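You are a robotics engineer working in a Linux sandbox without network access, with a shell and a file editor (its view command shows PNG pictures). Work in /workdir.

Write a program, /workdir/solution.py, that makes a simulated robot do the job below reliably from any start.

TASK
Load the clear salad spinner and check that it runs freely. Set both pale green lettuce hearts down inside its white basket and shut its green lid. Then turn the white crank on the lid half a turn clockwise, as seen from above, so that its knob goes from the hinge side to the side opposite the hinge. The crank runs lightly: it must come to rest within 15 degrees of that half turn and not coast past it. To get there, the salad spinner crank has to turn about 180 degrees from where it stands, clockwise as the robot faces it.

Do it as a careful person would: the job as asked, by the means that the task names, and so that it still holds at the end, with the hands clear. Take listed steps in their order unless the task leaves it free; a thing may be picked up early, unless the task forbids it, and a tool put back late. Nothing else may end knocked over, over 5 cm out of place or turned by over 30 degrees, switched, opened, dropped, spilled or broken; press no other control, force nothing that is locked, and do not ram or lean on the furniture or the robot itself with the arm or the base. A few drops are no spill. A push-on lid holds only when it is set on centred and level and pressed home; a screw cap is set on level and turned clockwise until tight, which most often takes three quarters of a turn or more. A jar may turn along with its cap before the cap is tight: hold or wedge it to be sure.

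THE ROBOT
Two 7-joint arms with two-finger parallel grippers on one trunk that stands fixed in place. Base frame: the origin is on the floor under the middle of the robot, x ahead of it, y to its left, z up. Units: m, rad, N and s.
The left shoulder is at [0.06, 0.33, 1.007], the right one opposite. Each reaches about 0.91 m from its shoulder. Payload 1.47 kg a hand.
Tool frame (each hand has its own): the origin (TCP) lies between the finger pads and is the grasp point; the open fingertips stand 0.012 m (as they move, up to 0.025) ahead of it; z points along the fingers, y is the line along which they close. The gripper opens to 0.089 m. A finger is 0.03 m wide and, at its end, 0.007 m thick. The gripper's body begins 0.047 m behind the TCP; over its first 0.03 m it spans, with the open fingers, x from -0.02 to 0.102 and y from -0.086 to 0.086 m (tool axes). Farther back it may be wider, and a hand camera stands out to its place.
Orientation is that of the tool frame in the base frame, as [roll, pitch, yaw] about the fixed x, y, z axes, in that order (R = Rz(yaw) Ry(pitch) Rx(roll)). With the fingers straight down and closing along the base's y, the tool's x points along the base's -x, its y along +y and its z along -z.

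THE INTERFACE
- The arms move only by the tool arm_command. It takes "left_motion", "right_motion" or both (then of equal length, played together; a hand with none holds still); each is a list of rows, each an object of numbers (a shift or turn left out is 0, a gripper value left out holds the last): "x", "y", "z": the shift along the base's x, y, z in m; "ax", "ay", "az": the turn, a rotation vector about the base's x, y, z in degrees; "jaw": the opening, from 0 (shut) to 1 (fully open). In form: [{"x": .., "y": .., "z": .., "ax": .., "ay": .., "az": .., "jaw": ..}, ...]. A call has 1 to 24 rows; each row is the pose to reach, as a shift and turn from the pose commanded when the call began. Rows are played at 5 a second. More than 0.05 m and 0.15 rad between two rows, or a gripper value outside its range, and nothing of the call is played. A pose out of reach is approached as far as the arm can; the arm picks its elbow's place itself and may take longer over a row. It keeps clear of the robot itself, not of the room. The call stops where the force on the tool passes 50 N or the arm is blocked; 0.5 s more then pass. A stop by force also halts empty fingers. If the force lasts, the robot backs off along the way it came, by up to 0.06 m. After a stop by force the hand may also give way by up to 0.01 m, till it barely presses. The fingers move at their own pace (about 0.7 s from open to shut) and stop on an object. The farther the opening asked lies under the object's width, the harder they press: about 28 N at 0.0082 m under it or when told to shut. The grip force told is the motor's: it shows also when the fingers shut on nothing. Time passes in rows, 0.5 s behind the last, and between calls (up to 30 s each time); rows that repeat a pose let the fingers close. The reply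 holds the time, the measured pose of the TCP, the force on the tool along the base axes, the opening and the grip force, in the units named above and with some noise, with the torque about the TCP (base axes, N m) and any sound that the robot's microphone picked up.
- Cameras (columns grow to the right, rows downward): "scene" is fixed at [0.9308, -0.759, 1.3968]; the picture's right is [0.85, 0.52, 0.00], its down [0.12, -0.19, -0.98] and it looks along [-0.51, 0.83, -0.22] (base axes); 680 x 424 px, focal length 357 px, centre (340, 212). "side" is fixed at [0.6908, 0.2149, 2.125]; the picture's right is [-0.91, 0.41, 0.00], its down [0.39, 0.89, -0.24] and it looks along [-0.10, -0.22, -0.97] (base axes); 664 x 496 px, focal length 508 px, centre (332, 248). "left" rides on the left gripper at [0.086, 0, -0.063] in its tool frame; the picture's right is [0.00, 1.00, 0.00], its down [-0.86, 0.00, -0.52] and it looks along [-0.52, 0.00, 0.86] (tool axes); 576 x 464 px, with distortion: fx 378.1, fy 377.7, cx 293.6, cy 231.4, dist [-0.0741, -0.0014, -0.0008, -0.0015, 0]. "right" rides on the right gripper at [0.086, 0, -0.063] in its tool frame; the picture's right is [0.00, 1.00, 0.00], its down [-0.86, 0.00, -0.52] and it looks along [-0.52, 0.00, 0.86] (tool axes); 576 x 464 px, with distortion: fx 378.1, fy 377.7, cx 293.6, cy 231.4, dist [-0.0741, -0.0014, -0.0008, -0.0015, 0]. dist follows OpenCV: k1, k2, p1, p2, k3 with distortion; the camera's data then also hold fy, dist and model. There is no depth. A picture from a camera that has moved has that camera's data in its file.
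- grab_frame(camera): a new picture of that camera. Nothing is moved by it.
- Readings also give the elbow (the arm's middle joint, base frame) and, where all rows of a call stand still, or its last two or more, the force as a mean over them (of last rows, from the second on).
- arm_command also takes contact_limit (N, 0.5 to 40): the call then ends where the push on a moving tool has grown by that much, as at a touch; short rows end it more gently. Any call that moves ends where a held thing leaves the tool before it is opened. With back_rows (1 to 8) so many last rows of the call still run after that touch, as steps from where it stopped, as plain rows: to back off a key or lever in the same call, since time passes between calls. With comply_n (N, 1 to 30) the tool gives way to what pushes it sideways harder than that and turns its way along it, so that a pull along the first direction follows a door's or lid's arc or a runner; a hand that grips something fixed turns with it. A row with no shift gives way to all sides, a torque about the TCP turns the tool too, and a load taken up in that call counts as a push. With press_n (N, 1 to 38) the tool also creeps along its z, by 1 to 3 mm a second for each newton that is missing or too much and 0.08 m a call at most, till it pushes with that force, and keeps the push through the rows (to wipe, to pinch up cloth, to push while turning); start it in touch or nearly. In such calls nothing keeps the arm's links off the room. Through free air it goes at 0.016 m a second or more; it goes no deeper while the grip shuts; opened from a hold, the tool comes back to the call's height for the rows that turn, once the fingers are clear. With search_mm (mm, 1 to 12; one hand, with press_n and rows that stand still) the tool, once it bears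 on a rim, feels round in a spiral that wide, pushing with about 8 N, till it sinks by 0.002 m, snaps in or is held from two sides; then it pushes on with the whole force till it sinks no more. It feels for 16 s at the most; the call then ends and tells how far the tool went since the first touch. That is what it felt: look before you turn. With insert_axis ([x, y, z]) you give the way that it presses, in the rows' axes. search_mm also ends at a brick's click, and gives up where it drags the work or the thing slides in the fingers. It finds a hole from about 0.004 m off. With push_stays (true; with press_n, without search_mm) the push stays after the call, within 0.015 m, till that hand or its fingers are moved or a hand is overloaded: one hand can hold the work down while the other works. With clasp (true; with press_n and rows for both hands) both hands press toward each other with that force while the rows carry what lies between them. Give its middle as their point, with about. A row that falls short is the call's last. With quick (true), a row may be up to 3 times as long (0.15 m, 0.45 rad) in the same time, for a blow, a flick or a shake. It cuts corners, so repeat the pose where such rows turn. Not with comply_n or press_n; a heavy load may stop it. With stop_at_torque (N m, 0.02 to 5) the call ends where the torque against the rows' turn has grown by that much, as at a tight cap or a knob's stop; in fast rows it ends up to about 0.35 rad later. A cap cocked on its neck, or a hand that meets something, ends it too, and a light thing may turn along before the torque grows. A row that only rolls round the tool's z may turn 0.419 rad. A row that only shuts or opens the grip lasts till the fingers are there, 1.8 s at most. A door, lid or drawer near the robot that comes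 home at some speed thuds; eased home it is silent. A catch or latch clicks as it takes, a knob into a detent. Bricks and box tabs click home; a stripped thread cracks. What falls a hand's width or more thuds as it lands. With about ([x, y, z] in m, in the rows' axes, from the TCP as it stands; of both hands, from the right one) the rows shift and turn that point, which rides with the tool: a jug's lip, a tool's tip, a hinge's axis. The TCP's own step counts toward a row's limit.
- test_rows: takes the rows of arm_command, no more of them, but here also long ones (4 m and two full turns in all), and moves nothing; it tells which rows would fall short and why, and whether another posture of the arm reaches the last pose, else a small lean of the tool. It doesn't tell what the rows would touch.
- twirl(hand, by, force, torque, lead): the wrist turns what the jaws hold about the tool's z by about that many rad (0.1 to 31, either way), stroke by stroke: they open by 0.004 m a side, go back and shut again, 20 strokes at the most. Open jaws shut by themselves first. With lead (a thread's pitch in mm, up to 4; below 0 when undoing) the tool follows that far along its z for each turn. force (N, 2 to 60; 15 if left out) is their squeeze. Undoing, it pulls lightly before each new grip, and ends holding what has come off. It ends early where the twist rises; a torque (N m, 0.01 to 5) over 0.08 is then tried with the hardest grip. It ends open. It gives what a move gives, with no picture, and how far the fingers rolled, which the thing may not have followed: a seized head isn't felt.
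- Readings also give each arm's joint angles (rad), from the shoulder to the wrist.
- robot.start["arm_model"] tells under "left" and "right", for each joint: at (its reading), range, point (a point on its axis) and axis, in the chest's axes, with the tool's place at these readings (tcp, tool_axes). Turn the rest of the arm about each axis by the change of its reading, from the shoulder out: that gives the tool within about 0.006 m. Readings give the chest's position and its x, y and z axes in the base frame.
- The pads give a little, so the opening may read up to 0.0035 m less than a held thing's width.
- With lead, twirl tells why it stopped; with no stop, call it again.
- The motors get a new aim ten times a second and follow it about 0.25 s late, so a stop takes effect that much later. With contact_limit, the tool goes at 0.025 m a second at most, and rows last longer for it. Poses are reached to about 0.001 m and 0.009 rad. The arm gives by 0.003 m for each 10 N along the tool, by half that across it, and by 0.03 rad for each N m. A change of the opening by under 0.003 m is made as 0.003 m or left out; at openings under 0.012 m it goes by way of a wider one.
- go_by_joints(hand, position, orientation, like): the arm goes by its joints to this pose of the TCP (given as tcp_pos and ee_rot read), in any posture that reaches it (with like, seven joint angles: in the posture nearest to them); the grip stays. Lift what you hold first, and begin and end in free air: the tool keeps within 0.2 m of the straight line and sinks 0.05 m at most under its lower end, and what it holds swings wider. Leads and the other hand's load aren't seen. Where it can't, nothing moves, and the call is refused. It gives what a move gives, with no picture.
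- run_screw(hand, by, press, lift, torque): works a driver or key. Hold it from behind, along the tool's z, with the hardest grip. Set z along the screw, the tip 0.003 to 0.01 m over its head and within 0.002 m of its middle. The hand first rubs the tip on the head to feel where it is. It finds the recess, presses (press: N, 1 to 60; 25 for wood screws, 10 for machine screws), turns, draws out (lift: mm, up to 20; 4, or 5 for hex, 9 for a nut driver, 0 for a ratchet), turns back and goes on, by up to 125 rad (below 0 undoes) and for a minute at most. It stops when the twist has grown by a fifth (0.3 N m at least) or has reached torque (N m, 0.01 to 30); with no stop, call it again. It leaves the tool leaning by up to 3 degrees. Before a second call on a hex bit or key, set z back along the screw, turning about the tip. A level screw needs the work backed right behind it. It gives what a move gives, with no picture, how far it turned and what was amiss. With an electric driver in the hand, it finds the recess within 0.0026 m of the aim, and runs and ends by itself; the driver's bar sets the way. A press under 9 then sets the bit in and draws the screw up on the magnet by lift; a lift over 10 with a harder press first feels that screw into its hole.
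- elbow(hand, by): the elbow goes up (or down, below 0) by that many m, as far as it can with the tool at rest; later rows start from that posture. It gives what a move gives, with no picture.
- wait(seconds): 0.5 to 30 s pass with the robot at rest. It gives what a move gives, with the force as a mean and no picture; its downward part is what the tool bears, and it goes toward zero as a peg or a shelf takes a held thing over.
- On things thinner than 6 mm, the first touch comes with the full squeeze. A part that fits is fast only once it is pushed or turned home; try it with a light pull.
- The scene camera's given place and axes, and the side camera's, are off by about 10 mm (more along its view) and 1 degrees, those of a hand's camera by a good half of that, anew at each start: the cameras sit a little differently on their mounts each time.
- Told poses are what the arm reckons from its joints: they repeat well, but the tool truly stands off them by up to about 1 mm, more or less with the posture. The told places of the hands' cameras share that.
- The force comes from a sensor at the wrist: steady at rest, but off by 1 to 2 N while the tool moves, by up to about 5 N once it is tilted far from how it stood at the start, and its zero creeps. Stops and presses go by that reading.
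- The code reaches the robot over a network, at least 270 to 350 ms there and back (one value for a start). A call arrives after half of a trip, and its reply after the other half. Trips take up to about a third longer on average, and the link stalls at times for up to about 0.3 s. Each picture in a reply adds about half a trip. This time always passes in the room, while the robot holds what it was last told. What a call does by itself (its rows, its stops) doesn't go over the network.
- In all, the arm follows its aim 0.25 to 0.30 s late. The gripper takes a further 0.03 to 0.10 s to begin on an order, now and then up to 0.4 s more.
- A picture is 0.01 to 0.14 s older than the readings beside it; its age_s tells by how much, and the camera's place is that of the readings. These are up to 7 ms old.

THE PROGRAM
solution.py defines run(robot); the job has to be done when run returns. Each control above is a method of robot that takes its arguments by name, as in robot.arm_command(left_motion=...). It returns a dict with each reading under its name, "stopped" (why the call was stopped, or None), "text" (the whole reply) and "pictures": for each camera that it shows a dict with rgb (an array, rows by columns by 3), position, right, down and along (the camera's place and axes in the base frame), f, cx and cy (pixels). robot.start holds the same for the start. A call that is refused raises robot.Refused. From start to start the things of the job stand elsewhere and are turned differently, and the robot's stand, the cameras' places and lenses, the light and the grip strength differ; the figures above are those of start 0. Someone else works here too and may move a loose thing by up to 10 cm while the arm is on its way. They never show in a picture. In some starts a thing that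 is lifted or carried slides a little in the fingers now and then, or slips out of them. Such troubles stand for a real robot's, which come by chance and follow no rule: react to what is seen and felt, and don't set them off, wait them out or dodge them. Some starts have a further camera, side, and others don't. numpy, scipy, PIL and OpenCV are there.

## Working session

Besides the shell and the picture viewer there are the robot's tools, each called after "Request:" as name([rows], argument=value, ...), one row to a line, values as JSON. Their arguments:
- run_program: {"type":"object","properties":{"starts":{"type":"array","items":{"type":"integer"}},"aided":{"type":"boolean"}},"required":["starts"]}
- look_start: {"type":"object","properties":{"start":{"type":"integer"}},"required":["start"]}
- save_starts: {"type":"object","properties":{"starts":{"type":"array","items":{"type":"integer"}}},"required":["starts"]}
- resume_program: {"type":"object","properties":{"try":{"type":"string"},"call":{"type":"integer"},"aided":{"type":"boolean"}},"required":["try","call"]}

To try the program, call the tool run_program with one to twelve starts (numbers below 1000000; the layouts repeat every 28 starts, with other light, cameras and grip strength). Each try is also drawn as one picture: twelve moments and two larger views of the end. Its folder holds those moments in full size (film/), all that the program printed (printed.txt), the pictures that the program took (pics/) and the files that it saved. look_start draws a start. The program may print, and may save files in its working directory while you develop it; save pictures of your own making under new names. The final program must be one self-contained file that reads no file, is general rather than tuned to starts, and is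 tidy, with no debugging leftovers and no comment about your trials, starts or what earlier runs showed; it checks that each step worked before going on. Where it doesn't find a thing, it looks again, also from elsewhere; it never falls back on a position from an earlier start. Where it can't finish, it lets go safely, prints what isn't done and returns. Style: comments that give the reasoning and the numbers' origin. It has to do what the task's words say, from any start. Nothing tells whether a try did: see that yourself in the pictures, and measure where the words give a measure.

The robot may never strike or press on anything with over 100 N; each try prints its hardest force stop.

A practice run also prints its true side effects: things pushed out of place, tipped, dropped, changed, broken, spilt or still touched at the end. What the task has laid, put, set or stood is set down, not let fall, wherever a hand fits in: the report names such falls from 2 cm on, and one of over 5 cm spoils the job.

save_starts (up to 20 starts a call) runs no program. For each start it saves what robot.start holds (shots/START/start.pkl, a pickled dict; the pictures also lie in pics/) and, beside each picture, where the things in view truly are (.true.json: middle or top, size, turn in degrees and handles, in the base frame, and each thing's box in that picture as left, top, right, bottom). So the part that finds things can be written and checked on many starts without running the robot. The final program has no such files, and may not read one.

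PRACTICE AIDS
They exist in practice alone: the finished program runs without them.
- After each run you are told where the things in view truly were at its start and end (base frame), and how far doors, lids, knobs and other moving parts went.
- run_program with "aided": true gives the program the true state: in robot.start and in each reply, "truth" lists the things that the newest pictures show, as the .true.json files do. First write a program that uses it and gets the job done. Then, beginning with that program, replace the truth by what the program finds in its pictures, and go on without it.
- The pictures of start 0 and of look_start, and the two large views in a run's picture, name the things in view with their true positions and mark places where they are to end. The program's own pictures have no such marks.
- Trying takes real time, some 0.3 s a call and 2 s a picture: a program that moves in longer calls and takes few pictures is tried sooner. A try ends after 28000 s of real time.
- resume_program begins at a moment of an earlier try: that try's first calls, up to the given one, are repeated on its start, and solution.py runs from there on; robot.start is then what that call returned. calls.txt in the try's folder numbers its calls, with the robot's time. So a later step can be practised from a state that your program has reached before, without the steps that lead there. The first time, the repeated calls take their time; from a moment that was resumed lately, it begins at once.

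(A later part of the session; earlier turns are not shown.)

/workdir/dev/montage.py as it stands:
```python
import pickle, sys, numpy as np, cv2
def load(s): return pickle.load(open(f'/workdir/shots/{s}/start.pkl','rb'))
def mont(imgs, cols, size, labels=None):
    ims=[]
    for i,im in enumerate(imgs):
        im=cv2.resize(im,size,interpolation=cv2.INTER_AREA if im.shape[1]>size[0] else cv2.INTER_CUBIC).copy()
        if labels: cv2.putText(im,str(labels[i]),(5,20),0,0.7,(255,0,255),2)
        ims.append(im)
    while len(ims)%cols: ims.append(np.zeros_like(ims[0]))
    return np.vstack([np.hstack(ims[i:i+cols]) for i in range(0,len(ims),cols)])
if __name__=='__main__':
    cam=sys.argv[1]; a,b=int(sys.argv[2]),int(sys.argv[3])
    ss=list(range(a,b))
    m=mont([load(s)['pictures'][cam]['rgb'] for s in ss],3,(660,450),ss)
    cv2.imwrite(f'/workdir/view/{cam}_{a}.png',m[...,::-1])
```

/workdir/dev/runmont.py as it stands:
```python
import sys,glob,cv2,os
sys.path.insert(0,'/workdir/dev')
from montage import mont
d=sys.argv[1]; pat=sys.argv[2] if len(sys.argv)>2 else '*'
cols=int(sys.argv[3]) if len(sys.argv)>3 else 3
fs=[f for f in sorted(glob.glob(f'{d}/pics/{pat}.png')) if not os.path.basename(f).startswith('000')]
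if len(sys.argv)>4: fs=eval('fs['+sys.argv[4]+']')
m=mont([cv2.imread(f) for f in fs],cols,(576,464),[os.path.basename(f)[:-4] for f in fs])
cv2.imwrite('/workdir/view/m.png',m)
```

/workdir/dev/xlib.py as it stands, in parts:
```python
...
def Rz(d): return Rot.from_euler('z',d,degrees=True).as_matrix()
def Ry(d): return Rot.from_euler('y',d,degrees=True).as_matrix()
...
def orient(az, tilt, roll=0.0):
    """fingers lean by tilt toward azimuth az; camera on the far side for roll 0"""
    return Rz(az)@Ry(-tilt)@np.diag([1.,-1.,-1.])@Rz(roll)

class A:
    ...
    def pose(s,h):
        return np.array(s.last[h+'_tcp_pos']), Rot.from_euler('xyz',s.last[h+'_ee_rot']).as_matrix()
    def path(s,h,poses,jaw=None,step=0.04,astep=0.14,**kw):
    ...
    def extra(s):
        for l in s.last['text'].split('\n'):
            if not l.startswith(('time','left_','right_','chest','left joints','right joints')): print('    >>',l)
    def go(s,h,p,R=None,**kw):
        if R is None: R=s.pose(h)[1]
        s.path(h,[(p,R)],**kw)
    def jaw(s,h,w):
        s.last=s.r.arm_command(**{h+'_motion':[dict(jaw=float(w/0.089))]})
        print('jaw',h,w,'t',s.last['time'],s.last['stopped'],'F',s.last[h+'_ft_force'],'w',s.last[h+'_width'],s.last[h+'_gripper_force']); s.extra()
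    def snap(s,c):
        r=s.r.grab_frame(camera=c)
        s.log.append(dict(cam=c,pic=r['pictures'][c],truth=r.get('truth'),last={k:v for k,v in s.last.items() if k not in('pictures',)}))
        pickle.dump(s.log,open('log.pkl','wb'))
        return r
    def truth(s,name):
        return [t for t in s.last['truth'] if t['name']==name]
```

View /workdir/view/m.png

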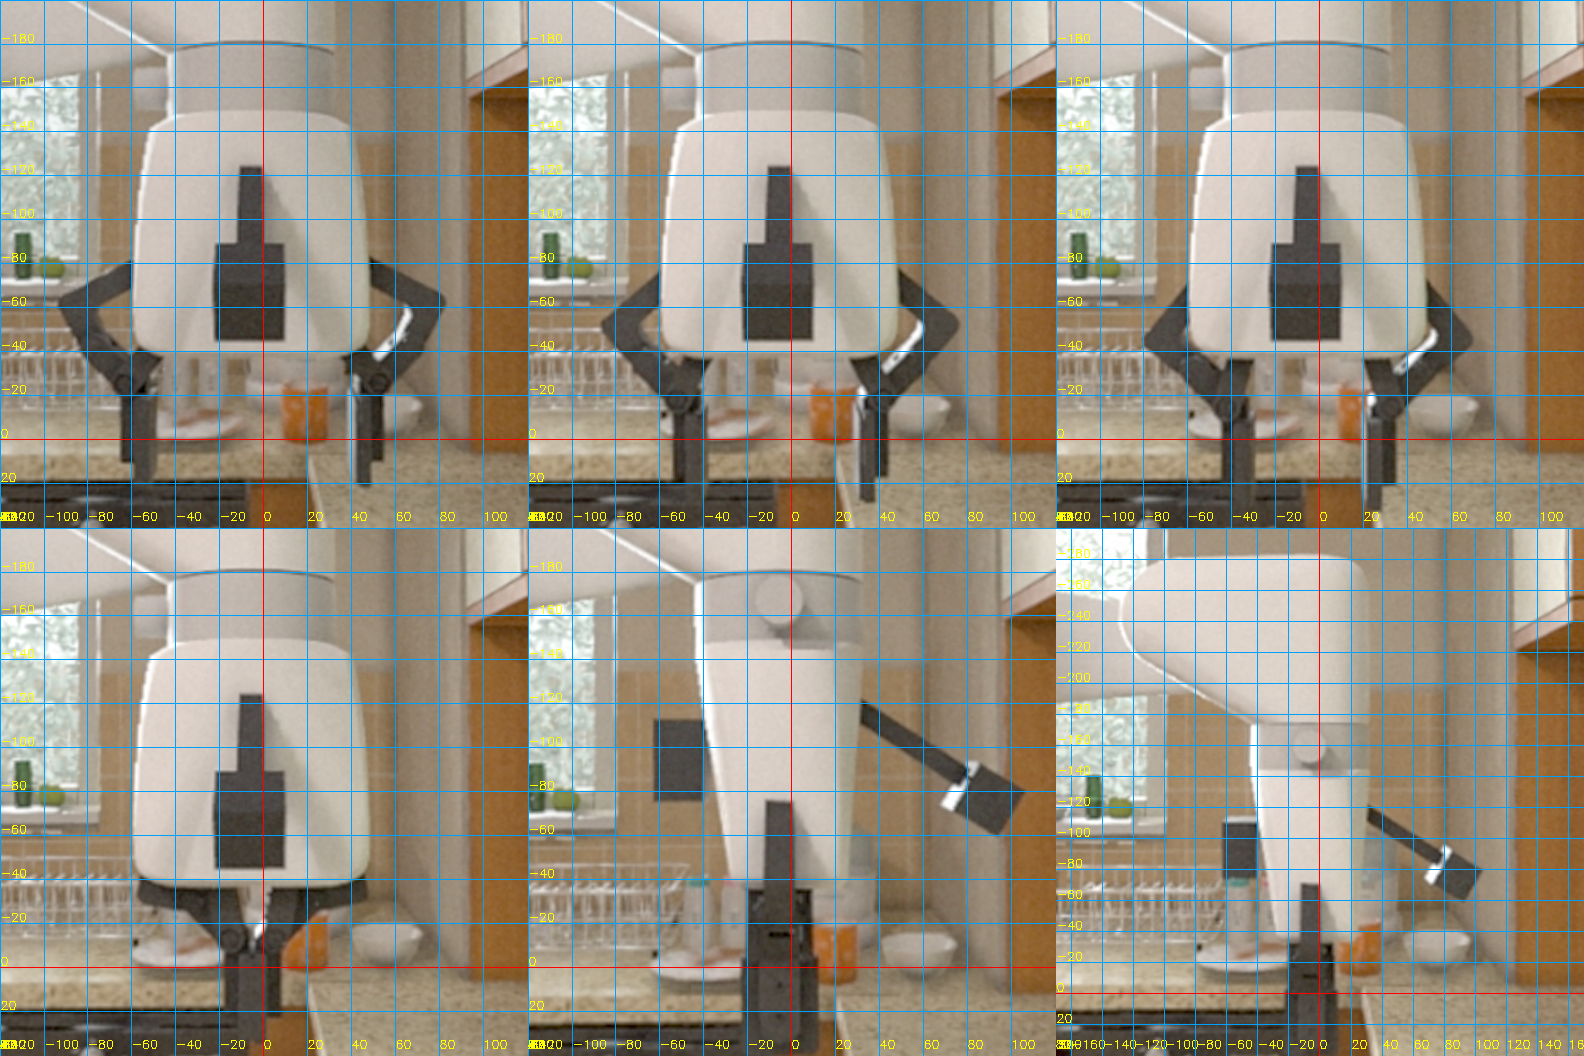

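```bash
cd /workdir; cat > solution.py <<'E'
import sys; sys.path.insert(0,'/workdir/dev')
from xlib import *
def lid(a):
    print('   LID',[ (t['now'],t['pivot']) for t in a.truth('salad spinner lid')], [t['now'] for t in a.truth('salad spinner crank')])
def run(robot):
    a=A(robot); h='left'
    a.path(h,[((0.36,0.33,1.3),orient(-90,0))])
    R=orient(-85,15); z=R[:,2]
    p=np.array([0.534,0.386,0.939])
    a.go(h,p-0.1*z,R,jaw=0.8); a.snap(h)
    a.go(h,p,R,contact_limit=5); a.snap(h)
    for w in (0.06,0.056,0.052,0.048,0.044,0.040,0.036,0.032):
        a.jaw(h,w)
        if a.last[h+'_gripper_force']>5: break
    a.snap(h); print(a.truth('lettuce heart'))
    a.go(h,p+[0,0,0.1],R); a.snap(h); print(a.truth('lettuce heart'))
    a.last=robot.wait(seconds=1); print(a.last['left_mean force'],a.last['left_width'],a.last['left_gripper_force'])
    R=orient(-30,20); c=np.array([0.65,-0.05,0]); u=Rz(-30)@[1,0,0]
    a.go(h,(0.52,0.2,1.12),orient(-40,30))
    a.go(h,c-0.02*u+[0,0,1.11],orient(-30,35)); a.snap(h)
    a.go(h,c+0.02*u+[0,0,1.0],orient(-30,25))
    a.go(h,c+0.03*u+[0,0,0.975],R); a.snap(h)
    a.go(h,c+0.03*u+[0,0,0.945],R,contact_limit=2);  print(a.truth('lettuce heart'))
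    a.jaw(h,a.last[h+'_width']+0.012); a.snap(h); print(a.truth('lettuce heart'))
    a.go(h,c+0.02*u+[0,0,1.0],orient(-30,25))
    a.go(h,c-0.02*u+[0,0,1.11],orient(-30,35)); a.snap(h); print(a.truth('lettuce heart'))
    a.go(h,(0.58,0.15,1.17),orient(-45,60),jaw=0.6)
    R=orient(-60,90); z=R[:,2]; p=np.array([0.781,-0.05+0.10,1.175])
    a.go(h,p-0.07*z,R); a.snap(h)
    a.go(h,p,R,contact_limit=3); a.snap(h); lid(a)
    pv=np.array([0.778,-0.05,1.04])
    for ang in (4,8,12,16,20,25,30,40,50,60):
        Q=Ry(-ang)
        a.go(h,pv+Q@(p-pv),Q@R if 0 else Rz(-ang*0.3)@R@Rz(ang*0.9),step=0.005); 
        a.last=robot.wait(seconds=1); print(a.last['left_mean force']); lid(a)
        if ang in(20,40,60): a.snap(h); a.snap('scene')
E
```

```text
(no output)
```

Request:
run_program(starts=[0], aided=true)

```text
start 0: the program ran to its end; ended at 83 s after 57 calls; force stops 0; side effects: none; picture: runs/006_start0/film.png
truly, at the start (base frame, m): lettuce heart middle [0.534, 0.386, 0.932], turned -85.0 degrees; salad spinner basket inside top [0.65, -0.05, 0.926], turned -90.0 degrees; lettuce heart middle [0.631, -0.226, 0.93], turned 162.0 degrees; salad spinner lid middle [0.782, -0.05, 1.172], turned to 90.0 degrees (shut 0.0, open 100.0); salad spinner crank middle [0.808, -0.05, 1.137], turned to -90.0 degrees (shut 0.0, open 360.0)
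truly, at the end (base frame, m): lettuce heart middle [0.676, -0.068, 0.948], turned -29.0 degrees; salad spinner basket inside top [0.65, -0.05, 0.926], turned -90.0 degrees; lettuce heart middle [0.631, -0.226, 0.93], turned 162.0 degrees; salad spinner lid middle [0.675, -0.05, 1.123], turned to 36.8 degrees (shut 0.0, open 100.0); salad spinner crank middle [0.719, -0.05, 1.122], turned to -90.0 degrees (shut 0.0, open 360.0); salad spinner basket middle [0.65, -0.05, 0.958], turned to 0.0 degrees (shut 0.0, open 360.0); salad spinner middle [0.656, -0.05, 0.975], turned -90.0 degrees; filled dumpling wrapper middle [0.825, 0.15, 0.931], turned -90.0 degrees; blue-sprig dumpling plate middle [0.86, 0.15, 0.919], turned -4.0 degrees; filled dumpling wrapper middle [0.895, 0.15, 0.931], turned -90.0 degrees; coffee mill drawer middle [0.911, -0.08, 0.938], slid to 0.0 (shut 0.0, open 0.075); hand coffee mill middle [0.93, -0.08, 0.994], turned -90.0 degrees; coffee mill crank middle [0.93, -0.149, 1.1], turned to 0.0 degrees (shut 0.0, open 360.0); peninsula top drawer middle [0.703, 0.134, 0.769], slid to 0.0 (shut 0.0, open 0.408); dumpling press middle [0.858, 0.32, 0.935], turned -90.0 degrees; bean glass middle [0.93, -0.206, 0.953], turned -90.0 degrees
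truly, parts that move: salad spinner lid turns from 0 (shut) to 100 (open) degrees: 90 at the start, 36.8 to 90 on the way, 36.8 at the end; salad spinner crank turns from 0 (shut) to 360 (open) degrees: -90 at the start, -90 to -90 on the way, -90 at the end; peninsula top drawer slides from 0 (shut) to 408 (open) mm: 0 at the start, 0 to 0 on the way, 0 at the end; dumpling press lever turns from 0 (shut) to 105 (open) degrees: 105 at the start, 105 to 105 on the way, 105 at the end; salad spinner basket turns from 0 (shut) to 360 (open) degrees: -0 at the start, -0 to -0 on the way, 0 at the end; coffee mill crank turns from 0 (shut) to 360 (open) degrees: 0 at the start, 0 to 0 on the way, 0 at the end; coffee mill drawer slides from 0 (shut) to 75 (open) mm: 0 at the start, 0 to 0 on the way, 0 at the end
7 None F [-0.9, 1.2, -0.7] M [-0.14, -0.05, 0.1] w 0.0532 0.2 q [2.529, -1.114, -1.616, 1.461, 0.405, 0.229, -1.576]
[-1.26, 1.24, -0.78]
   LID [(90.0, [0.778, -0.05, 1.04])] [-90.0]
go left 2 t 52.1 p [0.7623 0.0508 1.1743] err [0.0001 0.0008 0.0002] 0.37 None F [0.0, 2.1, -0.3] M [-0.13, -0.07, 0.13] w 0.0532 0.1 q [2.498, -1.131, -1.585, 1.504, 0.377, 0.223, -1.639]
[-0.15, 2.43, 0.09]
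   LID [(86.2, [0.778, -0.05, 1.04])] [-90.0]
go left 2 t 55.1 p [0.7527 0.0498 1.1722] err [-0.0002 -0.0002 -0.0005] 0.25 None F [0.1, 2.3, -0.9] M [-0.12, -0.04, 0.09] w 0.0532 0.9 q [2.473, -1.147, -1.566, 1.538, 0.353, 0.239, -1.682]
[-0.74, 1.64, -0.77]
   LID [(82.2, [0.778, -0.05, 1.04])] [-90.0]
go left 2 t 58.1 p [0.7436 0.0499 1.171 ] err [-0.0001 -0.0001  0.0004] 0.5 None F [0.0, 1.6, -0.9] M [-0.16, -0.07, 0.14] w 0.0532 0.8 q [2.447, -1.166, -1.543, 1.571, 0.323, 0.25, -1.74]
[-0.52, 1.86, -0.53]
   LID [(78.6, [0.778, -0.05, 1.04])] [-90.0]
go left 2 t 61.2 p [0.7344 0.0498 1.1675] err [-0.0002 -0.0002 -0.0004] 0.43 None F [-0.2, 1.3, -0.5] M [-0.13, -0.05, 0.13] w 0.0532 0.5 q [2.419, -1.171, -1.529, 1.614, 0.3, 0.241, -1.78]
[-0.86, 1.3, -0.92]
   LID [(74.5, [0.778, -0.05, 1.04])] [-90.0]
go left 3 t 65.3 p [0.7241 0.0501 1.1634] err [ 0.0004  0.0001 -0.0002] 0.31 None F [-1.3, 1.3, -0.7] M [-0.13, -0.02, 0.14] w 0.0532 0.1 q [2.393, -1.203, -1.506, 1.649, 0.26, 0.26, -1.852]
[-1.3, 1.33, -0.7]
   LID [(70.0, [0.778, -0.05, 1.04])] [-90.0]
go left 3 t 68.6 p [0.7128 0.05   1.1583] err [-0.0003  0.     -0.0001] 0.43 None F [-0.8, 1.5, -0.7] M [-0.14, -0.02, 0.15] w 0.0532 0.1 q [2.367, -1.22, -1.494, 1.684, 0.227, 0.281, -1.904]
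[-1.28, 1.13, -0.87]
   LID [(65.2, [0.778, -0.05, 1.04])] [-90.0]
go left 5 t 72.3 p [0.6935 0.05   1.1449] err [-0.      0.     -0.0004] 0.32 None F [-1.4, 1.2, -1.0] M [-0.17, -0.03, 0.17] w 0.0528 0.1 q [2.323, -1.29, -1.464, 1.761, 0.15, 0.291, -2.047]
[-1.37, 1.01, -0.65]
   LID [(55.5, [0.778, -0.05, 1.04])] [-90.0]
go left 5 t 76.8 p [0.6764 0.0501 1.1297] err [-0.0001  0.0001  0.0006] 0.21 None F [-1.5, 1.2, -0.6] M [-0.11, -0.02, 0.2] w 0.0528 0.0 q [2.292, -1.347, -1.456, 1.805, 0.072, 0.337, -2.178]
[-1.32, 0.99, -0.56]
   LID [(46.5, [0.778, -0.05, 1.04])] [-90.0]
go left 5 t 80.5 p [0.6624 0.0497 1.1097] err [-0.0002 -0.0003 -0.0004] 0.46 None F [-1.1, 0.9, -0.5] M [-0.09, 0.0, 0.17] w 0.0528 0.0 q [2.272, -1.415, -1.454, 1.834, -0.003, 0.393, -2.313]
[-1.2, 0.89, -0.83]
   LID [(36.8, [0.778, -0.05, 1.04])] [-90.0]
```

```bash
cd /workdir; sed -e "s/'size': \[0.085, 0.05, 0.046\], //g; s/'name': 'lettuce heart', //g" runs/006_start0/printed.txt | cut -c1-230 | head -36; python3 dev/runmont.py runs/006_start0 '*' 5 :15
```

```text
go left 12 t 3.1 p [0.3604 0.33   1.3   ] err [0.0004 0.     0.    ] 0.18 None F [0.0, 0.1, -0.1] M [-0.01, 0.01, 0.01] w 0.0888 0.1 q [1.094, -0.403, -0.642, 1.285, -0.284, 2.168, -1.239]
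go left 9 t 5.7 p [0.5312 0.4111 1.0352] err [-0.0005 -0.0007 -0.0004] 0.43 None F [-0.1, -0.2, 0.1] M [0.0, -0.03, 0.01] w 0.0708 0.1 q [1.484, -0.489, -1.506, 1.812, -0.234, 1.356, -1.457]
go left 3 t 11.0 p [0.5335 0.387  0.9392] err [-0.0005  0.001   0.0002] 0.56 None F [-0.4, 0.4, 0.2] M [-0.07, -0.06, 0.03] w 0.0708 0.0 q [1.557, -0.522, -1.621, 2.049, -0.298, 1.07, -1.41]
jaw left 0.06 t 12.7 None F [-0.4, 0.4, 0.1] w 0.06 0.0
jaw left 0.056 t 14.0 None F [-0.4, 0.2, 0.1] w 0.056 0.1
jaw left 0.052 t 15.0 None F [-0.3, 0.3, 0.1] w 0.052 0.0
jaw left 0.048 t 16.2 None F [-0.5, 0.4, 0.4] w 0.05 3.9
jaw left 0.044 t 17.4 None F [-0.5, 0.2, 0.6] w 0.0492 12.8
[{'centre': [0.534, 0.385, 0.932], 'yaw': -85.0, 'tilt': 7, 'foot_top_z': [0.904, 0.96]}, {'centre': [0.631, -0.226, 0.93], 'yaw': 162.0, 'tilt': 15, 'foot_top_z': [0.901, 0.959]}]
go left 3 t 19.3 p [0.5338 0.387  1.0384] err [-0.0002  0.001  -0.0006] 0.2 None F [-0.1, 0.2, -0.7] M [-0.05, -0.02, 0.0] w 0.0492 12.7 q [1.489, -0.483, -1.47, 1.833, -0.222, 1.337, -1.414]
[{'centre': [0.533, 0.386, 1.031], 'yaw': -85.0, 'tilt': 7, 'foot_top_z': [1.003, 1.058]}, {'centre': [0.631, -0.226, 0.93], 'yaw': 162.0, 'tilt': 15, 'foot_top_z': [0.901, 0.959]}]
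[-0.31, 0.23, -0.48] 0.0492 12.8
go left 6 t 23.6 p [0.5203 0.1999 1.1195] err [ 0.0003 -0.0001 -0.0005] 0.16 None F [-0.5, 0.9, -0.6] M [-0.15, -0.06, -0.03] w 0.0492 12.1 q [0.99, -0.468, -0.663, 2.143, -0.115, 0.883, -0.342]
go left 7 t 25.9 p [ 0.6335 -0.0404  1.1101] err [ 0.0008 -0.0004  0.0001] 0.27 None F [-0.2, 1.6, -0.6] M [-0.25, -0.06, -0.08] w 0.0492 12.7 q [1.11, 0.321, -0.63, 1.539, 0.248, 0.738, -0.087]
go left 3 t 28.5 p [ 0.6665 -0.06    1.0005] err [-0.0008  0.      0.0005] 0.23 None F [-0.2, 0.8, -0.6] M [-0.14, -0.03, -0.03] w 0.0492 13.5 q [0.942, 0.613, -0.52, 1.328, 0.367, 0.848, -0.138]
go left 1 t 29.6 p [ 0.676  -0.0649  0.9748] err [ 0.      0.0001 -0.0002] 0.4 None F [0.1, 0.4, -1.0] M [-0.09, -0.02, 0.0] w 0.0492 13.3 q [0.876, 0.733, -0.49, 1.161, 0.375, 0.976, -0.133]
go left 1 t 32.0 p [ 0.6755 -0.0654  0.9565] err [-0.0005 -0.0004  0.0115] 0.33 stopped in row 1 (left hand): the force on the tool changed by as much as was asked; the commanded pose now lies on the row's line, as far along as th
    >> stopped in row 1 (left hand): the force on the tool changed by as much as was asked; the commanded pose now lies on the row's line, as far along as the tool got
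[{'centre': [0.676, -0.068, 0.949], 'yaw': -31.0, 'tilt': 7, 'foot_top_z': [0.92, 0.977]}, {'centre': [0.631, -0.226, 0.93], 'yaw': 162.0, 'tilt': 15, 'foot_top_z': [0.901, 0.959]}]
jaw left 0.061200000000000004 t 34.0 None F [-0.2, 0.5, 0.0] w 0.0608 0.1
[{'centre': [0.676, -0.068, 0.948], 'yaw': -29.0, 'tilt': 7, 'foot_top_z': [0.92, 0.976]}, {'centre': [0.631, -0.226, 0.93], 'yaw': 162.0, 'tilt': 15, 'foot_top_z': [0.901, 0.959]}]
go left 2 t 35.7 p [ 0.6668 -0.06    1.0003] err [-0.0005  0.      0.0003] 0.21 None F [-0.5, 0.3, 0.1] M [-0.07, -0.07, 0.0] w 0.0608 0.0 q [0.953, 0.616, -0.536, 1.332, 0.382, 0.845, -0.148]
go left 3 t 37.3 p [ 0.6329 -0.04    1.1108] err [0.0002 0.     0.0008] 0.29 None F [-0.2, 1.2, 0.1] M [-0.16, -0.03, -0.06] w 0.0608 0.1 q [1.091, 0.316, -0.606, 1.534, 0.23, 0.744, -0.082]
[{'centre': [0.676, -0.068, 0.948], 'yaw': -29.0, 'tilt': 7, 'foot_top_z': [0.92, 0.976]}, {'centre': [0.631, -0.226, 0.93], 'yaw': 162.0, 'tilt': 15, 'foot_top_z': [0.901, 0.959]}]
go left 6 t 39.8 p [0.5797 0.1484 1.1692] err [-0.0003 -0.0016 -0.0008] 0.11 None F [-0.8, 0.4, -0.7] M [-0.13, -0.11, 0.04] w 0.0528 0.1 q [1.19, -0.461, -0.81, 2.232, 0.417, 0.302, -0.862]
go left 5 t 42.4 p [0.746  0.1125 1.1758] err [0.     0.0019 0.0008] 0.04 None F [-1.5, 1.0, -1.2] M [-0.19, -0.09, 0.13] w 0.0528 0.1 q [2.295, -1.101, -1.531, 1.655, 0.471, 0.23, -1.574]
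go left 2 t 47.3 p [0.7815 0.0493 1.175 ] err [ 0.0005 -0.0007  0.    ] 0.1 None F [-1.4, 1.3, -0.8] M [-0.15, -0.06, 0.11] w 0.0528 0.0 q [2.564, -1.107, -1.639, 1.421, 0.428, 0.218, -1.532]
   LID [(90.0, [0.778, -0.05, 1.04])] [-90.0]
go left 2 t 49.0 p [0.7716 0.0504 1.1749] err [0.     0.0004 0.    ] 0.27 None F [-0.9, 1.2, -0.7] M [-0.14, -0.05, 0.1] w 0.0532 0.2 q [2.529, -1.114, -1.616, 1.461, 0.405, 0.229, -1.576]
[-1.26, 1.24, -0.78]
   LID [(90.0, [0.778, -0.05, 1.04])] [-90.0]
go left 2 t 52.1 p [0.7623 0.0508 1.1743] err [0.0001 0.0008 0.0002] 0.37 None F [0.0, 2.1, -0.3] M [-0.13, -0.07, 0.13] w 0.0532 0.1 q [2.498, -1.131, -1.585, 1.504, 0.377, 0.223, -1.639]
[-0.15, 2.43, 0.09]
   LID [(86.2, [0.778, -0.05, 1.04])] [-90.0]
go left 2 t 55.1 p [0.7527 0.0498 1.1722] err [-0.0002 -0.0002 -0.0005] 0.25 None F [0.1, 2.3, -0.9] M [-0.12, -0.04, 0.09] w 0.0532 0.9 q [2.473, -1.147, -1.566, 1.538, 0.353, 0.239, -1.682]
[-0.74, 1.64, -0.77]
```

View /workdir/view/m.png

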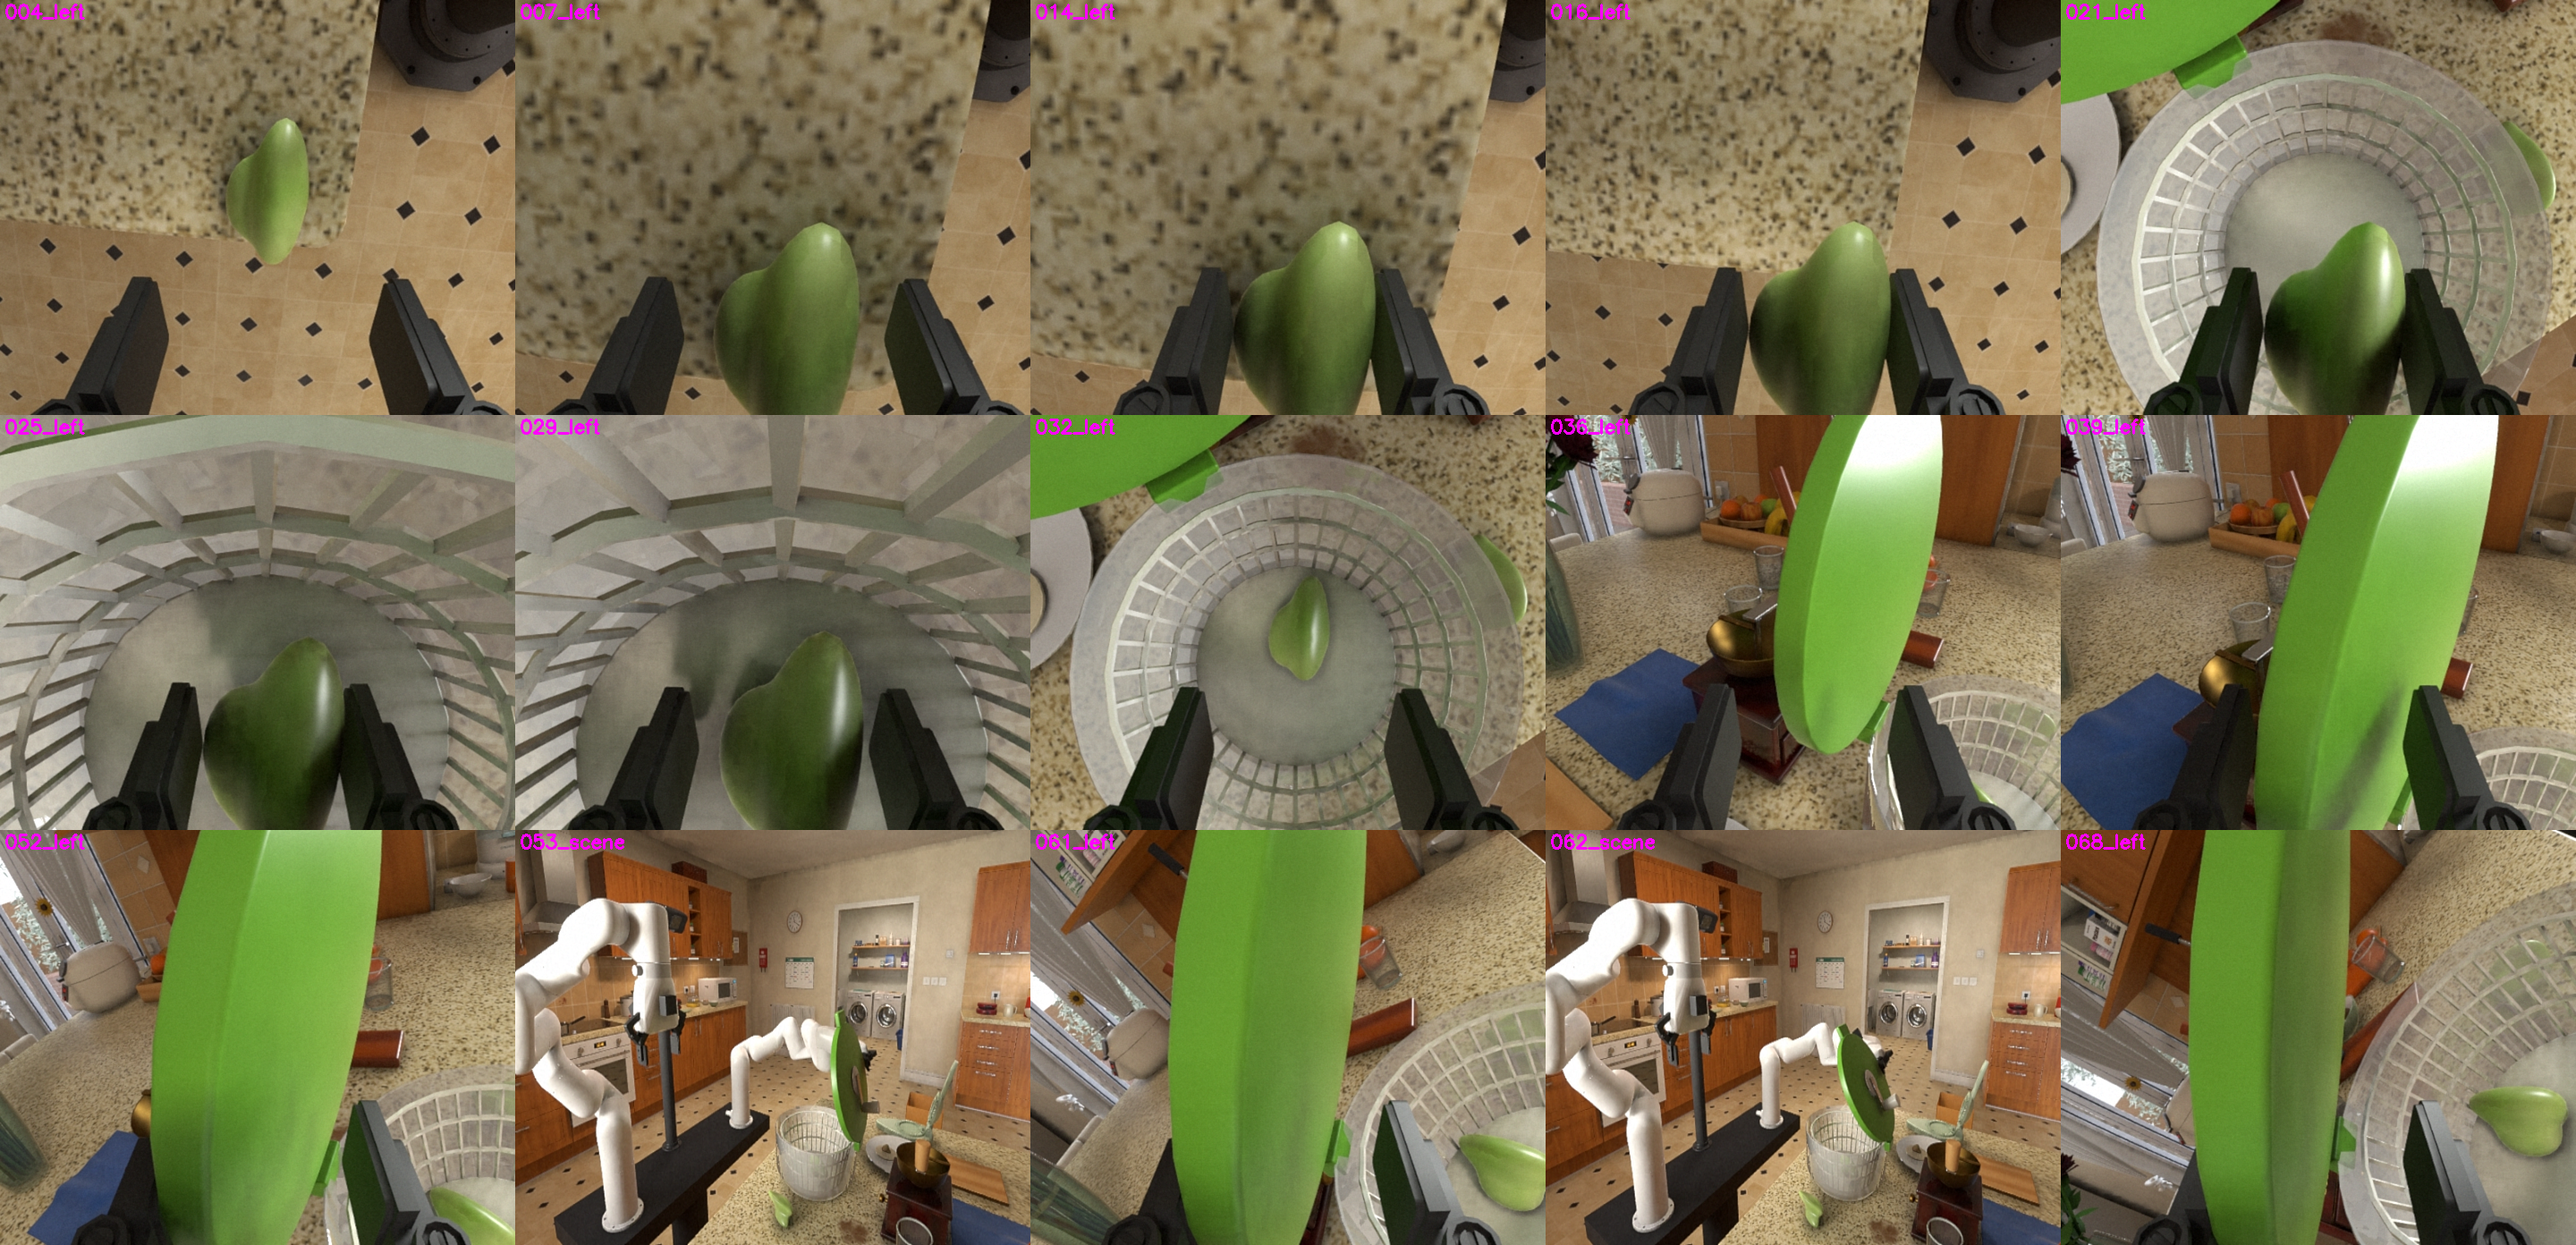

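```bash
cd /workdir; tail -3 runs/006_start0/calls.txt; cat > solution.py <<'E'
import sys; sys.path.insert(0,'/workdir/dev')
from xlib import *
def lid(a):
    print('   LID',[ (t['now'],t['pivot']) for t in a.truth('salad spinner lid')], [(t['now'],t['handles'],t['pivot']) for t in a.truth('salad spinner crank')])
def run(robot):
    a=A(robot); h='left'
    a.last=robot.wait(seconds=0.5)
    p,R=a.pose(h)
    a.go(h,p-0.08*R[:,2],R)
    a.last=robot.wait(seconds=5); lid(a)
    a.path(h,[((0.55,0.18,1.26),orient(-35,50))],jaw=0.0); a.snap(h)
    pv=np.array([0.778,-0.05,1.04])
    def at(ang,r=0.21,n=0.011,y=0.04): return pv+Ry(ang)@np.array([-r,y,n])
    R=orient(-35,40); z=R[:,2]
    a.go(h,at(45)-0.025*z,R); a.snap(h)
    for ang in (35,30,25,20,15,10,6,3,1,0,-1,-2):
        a.go(h,at(ang)-0.025*z,R,step=0.005,contact_limit=8)
        a.last=robot.wait(seconds=1); print(ang,a.last['left_mean force']); a.extra(); lid(a)
    a.go(h,at(25)-0.025*z,R,jaw=1.0); lid(a)
    a.go(h,(0.58,0.0,1.2),orient(-30,45)); a.snap(h); lid(a)
    a.go(h,(0.62,0.05,1.14),orient(-45,60)); a.snap(h)
    a.go(h,(0.68,0.1,1.08),orient(-70,90)); a.snap(h)
    a.go(h,(0.55,0.15,1.12),orient(-45,60))
    a.go(h,(0.50,0.15,1.02),orient(-75,85)); a.snap(h)
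    a.go(h,(0.50,0.15,1.2),orient(-45,60))
E
```

```text
55 82.3 s wait
56 82.6 s grab_frame
57 83.1 s grab_frame
```

Request:
resume_program(try="006_start0", call=55, aided=true)

```text
start 0: the program ran to its end; ended at 154 s after 42 calls; force stops 0; side effects: none; picture: runs/007_start0/film.png
truly, at the start (base frame, m): lettuce heart middle [0.534, 0.386, 0.932], turned -85.0 degrees; salad spinner basket inside top [0.65, -0.05, 0.926], turned -90.0 degrees; lettuce heart middle [0.631, -0.226, 0.93], turned 162.0 degrees; salad spinner lid middle [0.782, -0.05, 1.172], turned to 90.0 degrees (shut 0.0, open 100.0); salad spinner crank middle [0.808, -0.05, 1.137], turned to -90.0 degrees (shut 0.0, open 360.0)
truly, at the end (base frame, m): lettuce heart middle [0.676, -0.068, 0.948], turned -29.0 degrees; salad spinner basket inside top [0.65, -0.05, 0.926], turned -90.0 degrees; lettuce heart middle [0.631, -0.226, 0.93], turned 162.0 degrees; salad spinner lid middle [0.646, -0.05, 1.044], turned to -0.0 degrees (shut 0.0, open 100.0); salad spinner crank middle [0.681, -0.05, 1.07], turned to -90.0 degrees (shut 0.0, open 360.0); salad spinner basket middle [0.65, -0.05, 0.958], turned to 0.1 degrees (shut 0.0, open 360.0); salad spinner middle [0.656, -0.05, 0.975], turned -90.0 degrees; filled dumpling wrapper middle [0.825, 0.15, 0.931], turned -90.0 degrees
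truly, parts that move: salad spinner lid turns from 0 (shut) to 100 (open) degrees: 90 at the start, -0 to 90 on the way, -0 at the end; salad spinner crank turns from 0 (shut) to 360 (open) degrees: -90 at the start, -90 to -90 on the way, -90 at the end; peninsula top drawer slides from 0 (shut) to 408 (open) mm: 0 at the start, 0 to 0 on the way, 0 at the end; dumpling press lever turns from 0 (shut) to 105 (open) degrees: 105 at the start, 105 to 105 on the way, 105 at the end; salad spinner basket turns from 0 (shut) to 360 (open) degrees: -0 at the start, -0 to 0.1 on the way, 0.1 at the end; coffee mill crank turns from 0 (shut) to 360 (open) degrees: 0 at the start, 0 to 0 on the way, 0 at the end; coffee mill drawer slides from 0 (shut) to 75 (open) mm: 0 at the start, 0 to 0 on the way, 0 at the end
0.033]
    >> stopped in row 3 (left hand): the force on the tool changed by as much as was asked; the commanded pose now lies on the row's line, as far along as the tool got
-1 [-0.48, 1.11, 0.07]
   LID [(-0.0, [0.778, -0.05, 1.04])] [(-90.0, [[0.71, -0.05, 1.089]], [0.65, -0.05, 1.055])]
go left 4 t 138.4 p [ 5.5520e-01 -6.0000e-04  1.0795e+00] err [0.0006 0.0002 0.0167] 0.32 stopped in row 4 (left hand): the force on the tool changed by as much as was asked; the commanded pose now lies on the row's line, as far along as the tool got F [-0.4, 1.1, -0.1] M [-0.19, -0.09, -0.06] w 0.0 22.7 q [0.773, -0.054, -0.185, 2.086, 0.016, 0.405, -0.042]
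    >> stopped in row 4 (left hand): the force on the tool changed by as much as was asked; the commanded pose now lies on the row's line, as far along as the tool got
-2 [-0.42, 1.02, 0.04]
   LID [(-0.0, [0.778, -0.05, 1.04])] [(-90.0, [[0.71, -0.05, 1.089]], [0.65, -0.05, 1.055])]
go left 3 t 141.8 p [5.7970e-01 2.0000e-04 1.1566e+00] err [ 0.0005  0.001  -0.0013] 0.49 None F [-0.2, 0.5, -0.8] M [-0.14, -0.1, -0.01] w 0.0884 0.1 q [0.75, -0.014, -0.194, 1.813, 0.058, 0.651, -0.093]
   LID [(-0.0, [0.778, -0.05, 1.04])] [(-90.0, [[0.71, -0.05, 1.089]], [0.65, -0.05, 1.055])]
go left 2 t 143.0 p [ 5.8020e-01 -5.0000e-04  1.2006e+00] err [ 0.0002 -0.0005  0.0006] 0.23 None F [-0.5, 1.2, -0.6] M [-0.18, -0.12, -0.08] w 0.0884 0.0 q [0.747, -0.052, -0.169, 1.789, -0.073, 0.62, 0.094]
   LID [(-0.0, [0.778, -0.05, 1.04])] [(-90.0, [[0.71, -0.05, 1.089]], [0.65, -0.05, 1.055])]
go left 3 t 145.0 p [0.6185 0.0492 1.1398] err [-0.0015 -0.0008 -0.0002] 0.16 None F [-0.9, 1.2, -0.4] M [-0.17, -0.11, -0.01] w 0.0884 0.1 q [0.841, -0.04, -0.375, 2.005, 1.068, 0.304, -1.222]
go left 5 t 147.4 p [0.6811 0.1004 1.0805] err [0.0011 0.0004 0.0005] 0.24 None F [-1.7, 1.4, -1.3] M [-0.22, -0.06, 0.19] w 0.0884 0.1 q [0.515, 0.424, -0.571, 1.826, 1.946, 1.424, -2.182]
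go left 5 t 149.7 p [0.5492 0.151  1.1202] err [-0.0008  0.001   0.0002] 0.19 None F [-0.8, 1.4, -0.4] M [-0.17, -0.12, -0.05] w 0.0884 0.1 q [0.637, -0.382, -0.311, 2.354, 1.061, 0.36, -1.36]
go left 5 t 151.5 p [0.5013 0.1493 1.021 ] err [ 0.0013 -0.0007  0.001 ] 0.36 None F [-1.3, 0.7, -0.6] M [-0.11, -0.04, 0.19] w 0.0884 0.1 q [0.84, -0.047, -0.946, 2.433, 1.6, 1.37, -2.41]
go left 5 t 153.8 p [0.4995 0.1508 1.1992] err [-0.0005  0.0008 -0.0008] 0.21 None F [-0.7, 1.4, -0.5] M [-0.19, -0.11, -0.06] w 0.0884 0.1 q [0.41, -0.578, -0.105, 2.347, 0.784, 0.529, -1.009]
```

```bash
cd /workdir; grep -v '>> stopped' runs/007_start0/printed.txt | sed -e 's/stopped in row.*got/STOP/; s/ M \[.*//; s/\[(-90.0.*//' | cut -c1-150 | head -42; python3 dev/runmont.py runs/007_start0 '*_left' 3 -6:
```

```text
go left 2 t 85.7 p [0.6459 0.1265 1.1102] err [ 0.0001 -0.0019  0.0001] 0.11 None F [-1.4, 0.9, -1.0]
   LID [(35.9, [0.778, -0.05, 1.04])] 
go left 11 t 94.6 p [0.55   0.1803 1.2604] err [0.     0.0003 0.0004] 0.5 None F [-0.8, 1.1, -0.3]
go left 6 t 97.9 p [6.2370e-01 8.0000e-04 1.2167e+00] err [-0.0004  0.0016  0.0013] 0.26 None F [-0.4, 0.7, -0.2]
go left 8 t 101.6 p [ 0.5996 -0.0012  1.1873] err [ 0.0005 -0.0004 -0.0013] 0.33 None F [-0.4, 1.0, 0.0]
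35 [-0.43, 1.04, -0.08]
    >> heard: click
   LID [(-0.0, [0.778, -0.05, 1.04])] 
go left 4 t 105.0 p [ 0.588  -0.0015  1.1738] err [-0.0005 -0.0007  0.0001] 0.47 None F [-0.5, 0.8, -0.1]
30 [-0.5, 0.89, -0.09]
   LID [(-0.0, [0.778, -0.05, 1.04])] 
go left 4 t 108.5 p [ 5.7890e-01 -4.0000e-04  1.1576e+00] err [-0.0003  0.0004 -0.0003] 0.11 None F [-0.5, 0.9, -0.2]
25 [-0.63, 0.96, -0.14]
   LID [(-0.0, [0.778, -0.05, 1.04])] 
go left 4 t 111.9 p [ 5.7100e-01 -9.0000e-04  1.1419e+00] err [-0.0003 -0.0001  0.0006] 0.21 None F [-0.4, 1.0, -0.1]
20 [-0.3, 1.04, -0.08]
   LID [(-0.0, [0.778, -0.05, 1.04])] 
go left 4 t 115.3 p [ 5.6490e-01 -6.0000e-04  1.1235e+00] err [ 0.0001  0.0002 -0.0006] 0.54 None F [-0.7, 0.8, -0.2]
15 [-0.61, 0.9, -0.1]
   LID [(-0.0, [0.778, -0.05, 1.04])] 
go left 4 t 118.8 p [ 0.56   -0.0013  1.107 ] err [ 0.0001 -0.0005  0.0005] 0.26 None F [-0.5, 1.2, -0.1]
10 [-0.58, 1.16, -0.24]
   LID [(-0.0, [0.778, -0.05, 1.04])] 
go left 4 t 122.2 p [ 5.5690e-01 -6.0000e-04  1.0922e+00] err [-0.0002  0.0002  0.0002] 0.33 None F [-0.5, 0.8, -0.2]
6 [-0.52, 0.79, -0.15]
   LID [(-0.0, [0.778, -0.05, 1.04])] 
go left 3 t 125.5 p [ 0.5561 -0.0011  1.0805] err [ 0.0004 -0.0003 -0.0006] 0.51 None F [-0.6, 0.8, -0.3]
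3 [-0.67, 0.87, -0.3]
   LID [(-0.0, [0.778, -0.05, 1.04])] 
go left 2 t 128.5 p [ 5.5560e-01 -7.0000e-04  1.0794e+00] err [0.0005 0.0001 0.0056] 0.38 None F [0.6, 0.9, 4.9]
1 [0.85, 0.86, 4.79]
   LID [(-0.0, [0.778, -0.05, 1.04])] 
go left 2 t 131.8 p [ 5.5510e-01 -5.0000e-04  1.0795e+00] err [0.0003 0.0003 0.0093] 0.6 STOP F [-1.0, 0.9, 0.4]
0 [-0.47, 0.84, 0.06]
   LID [(-0.0, [0.778, -0.05, 1.04])] 
go left 3 t 135.0 p [ 5.5530e-01 -5.0000e-04  1.0795e+00] err [0.0006 0.0003 0.013 ] 0.25 STOP F [-0.5, 1.3, 0.3]
-1 [-0.48, 1.11, 0.07]
   LID [(-0.0, [0.778, -0.05, 1.04])] 
go left 4 t 138.4 p [ 5.5520e-01 -6.0000e-04  1.0795e+00] err [0.0006 0.0002 0.0167] 0.32 STOP F [-0.4, 1.1, -0.1]
-2 [-0.42, 1.02, 0.04]
   LID [(-0.0, [0.778, -0.05, 1.04])] 
go left 3 t 141.8 p [5.7970e-01 2.0000e-04 1.1566e+00] err [ 0.0005  0.001  -0.0013] 0.49 None F [-0.2, 0.5, -0.8]
```

View /workdir/view/m.png

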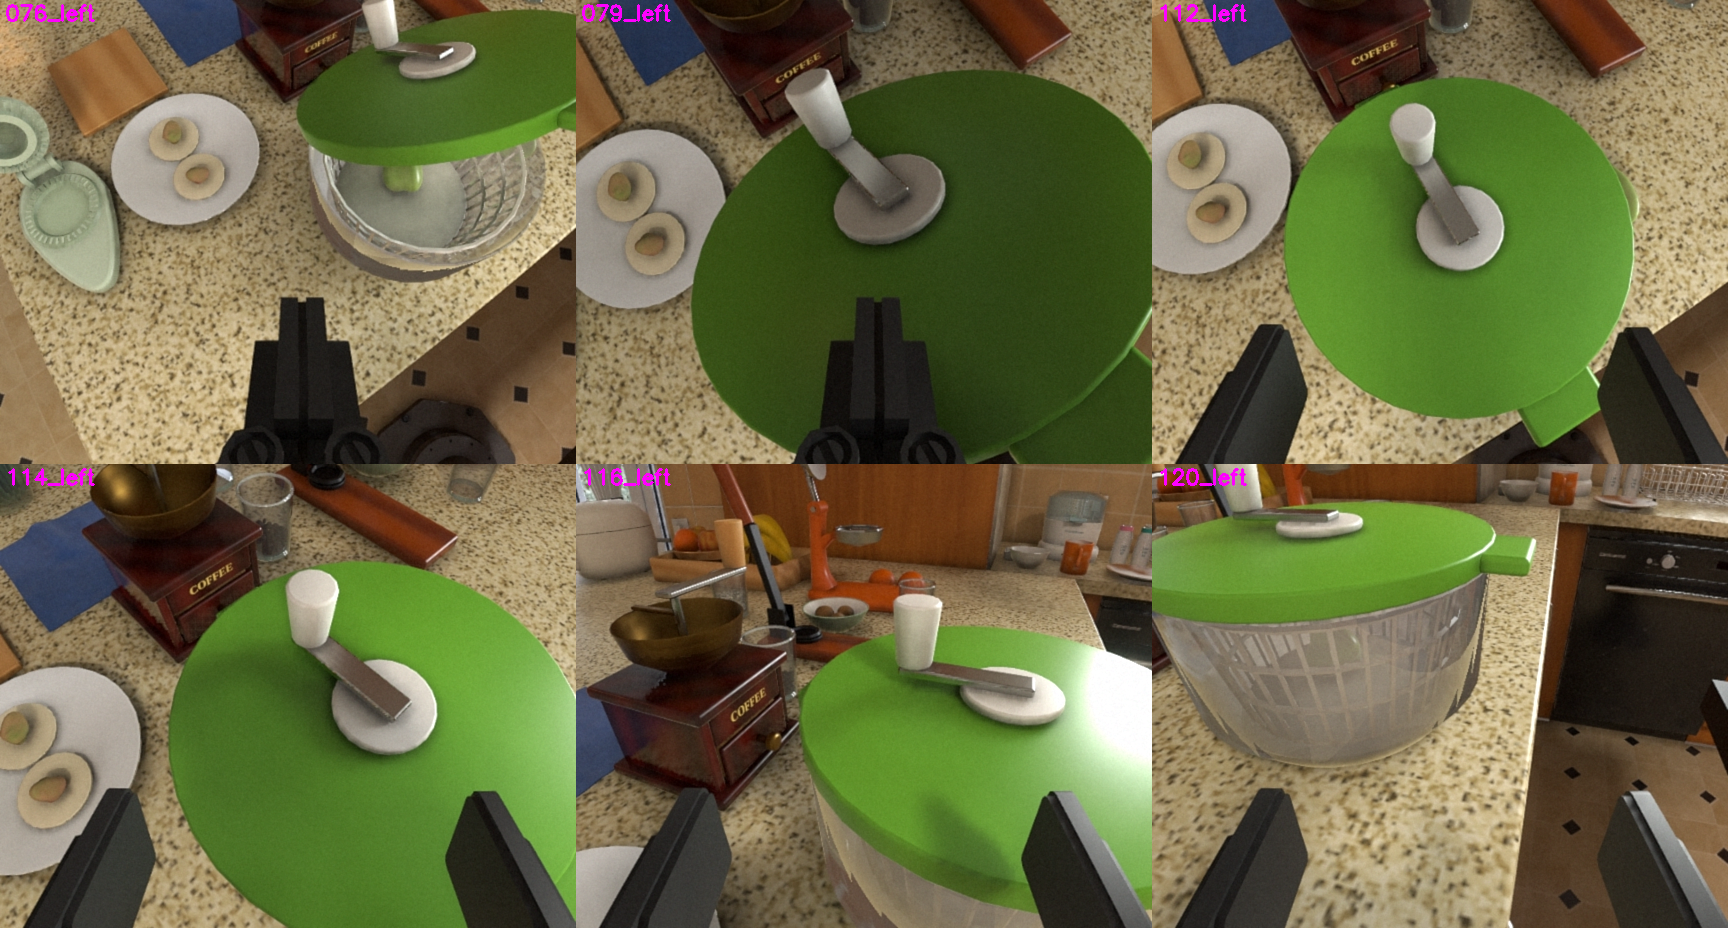

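```bash
cd /workdir; cat > solution.py <<'E'
import sys; sys.path.insert(0,'/workdir/dev')
from xlib import *
def run(robot):
    a=A(robot)
    for h in ('left','right'): a.log.append(dict(cam=h,pic=robot.start['pictures'][h],truth=robot.start['truth'],last={}))
    for h,s in (('left',1),('right',-1)):
        a.path(h,[((0.33,s*0.33,1.33),orient(-s*90,0))])
        a.path(h,[((0.42,s*0.22,1.36),orient(-s*40,60))]); a.snap(h)
        a.go(h,(0.45,s*0.36,1.36),orient(-s*5,45)); a.snap(h)
        a.go(h,(0.30,s*0.42,1.36),orient(s*45,50)); a.snap(h)
        a.go(h,(0.33,s*0.33,1.36),orient(0,45))
    tr=robot.start['truth']
    for t in tr:
        if t['name']!='lettuce heart': continue
        c=np.array(t['centre']); B=[np.array(x['top']) for x in tr if 'inside' in x['name']][0]
        h,s=min((('left',1),('right',-1)),key=lambda e:np.hypot(c[0]-0.06,c[1]-0.33*e[1]))
        az=np.degrees(np.arctan2(c[1]-0.33*s,c[0]-0.06))
        for daz,tilt,dist in ((0,45,0.33),(-40,55,0.33),(40,55,0.33)):
            R=orient(az+daz,tilt); look=R@[-0.52,0,0.855]
            p=c-dist*look-R@[0.086,0,-0.063]
            a.go(h,p,R); a.snap(h)
        a.go(h,(0.33,s*0.33,1.36),orient(0,45))
E
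```

```text
(no output)
```

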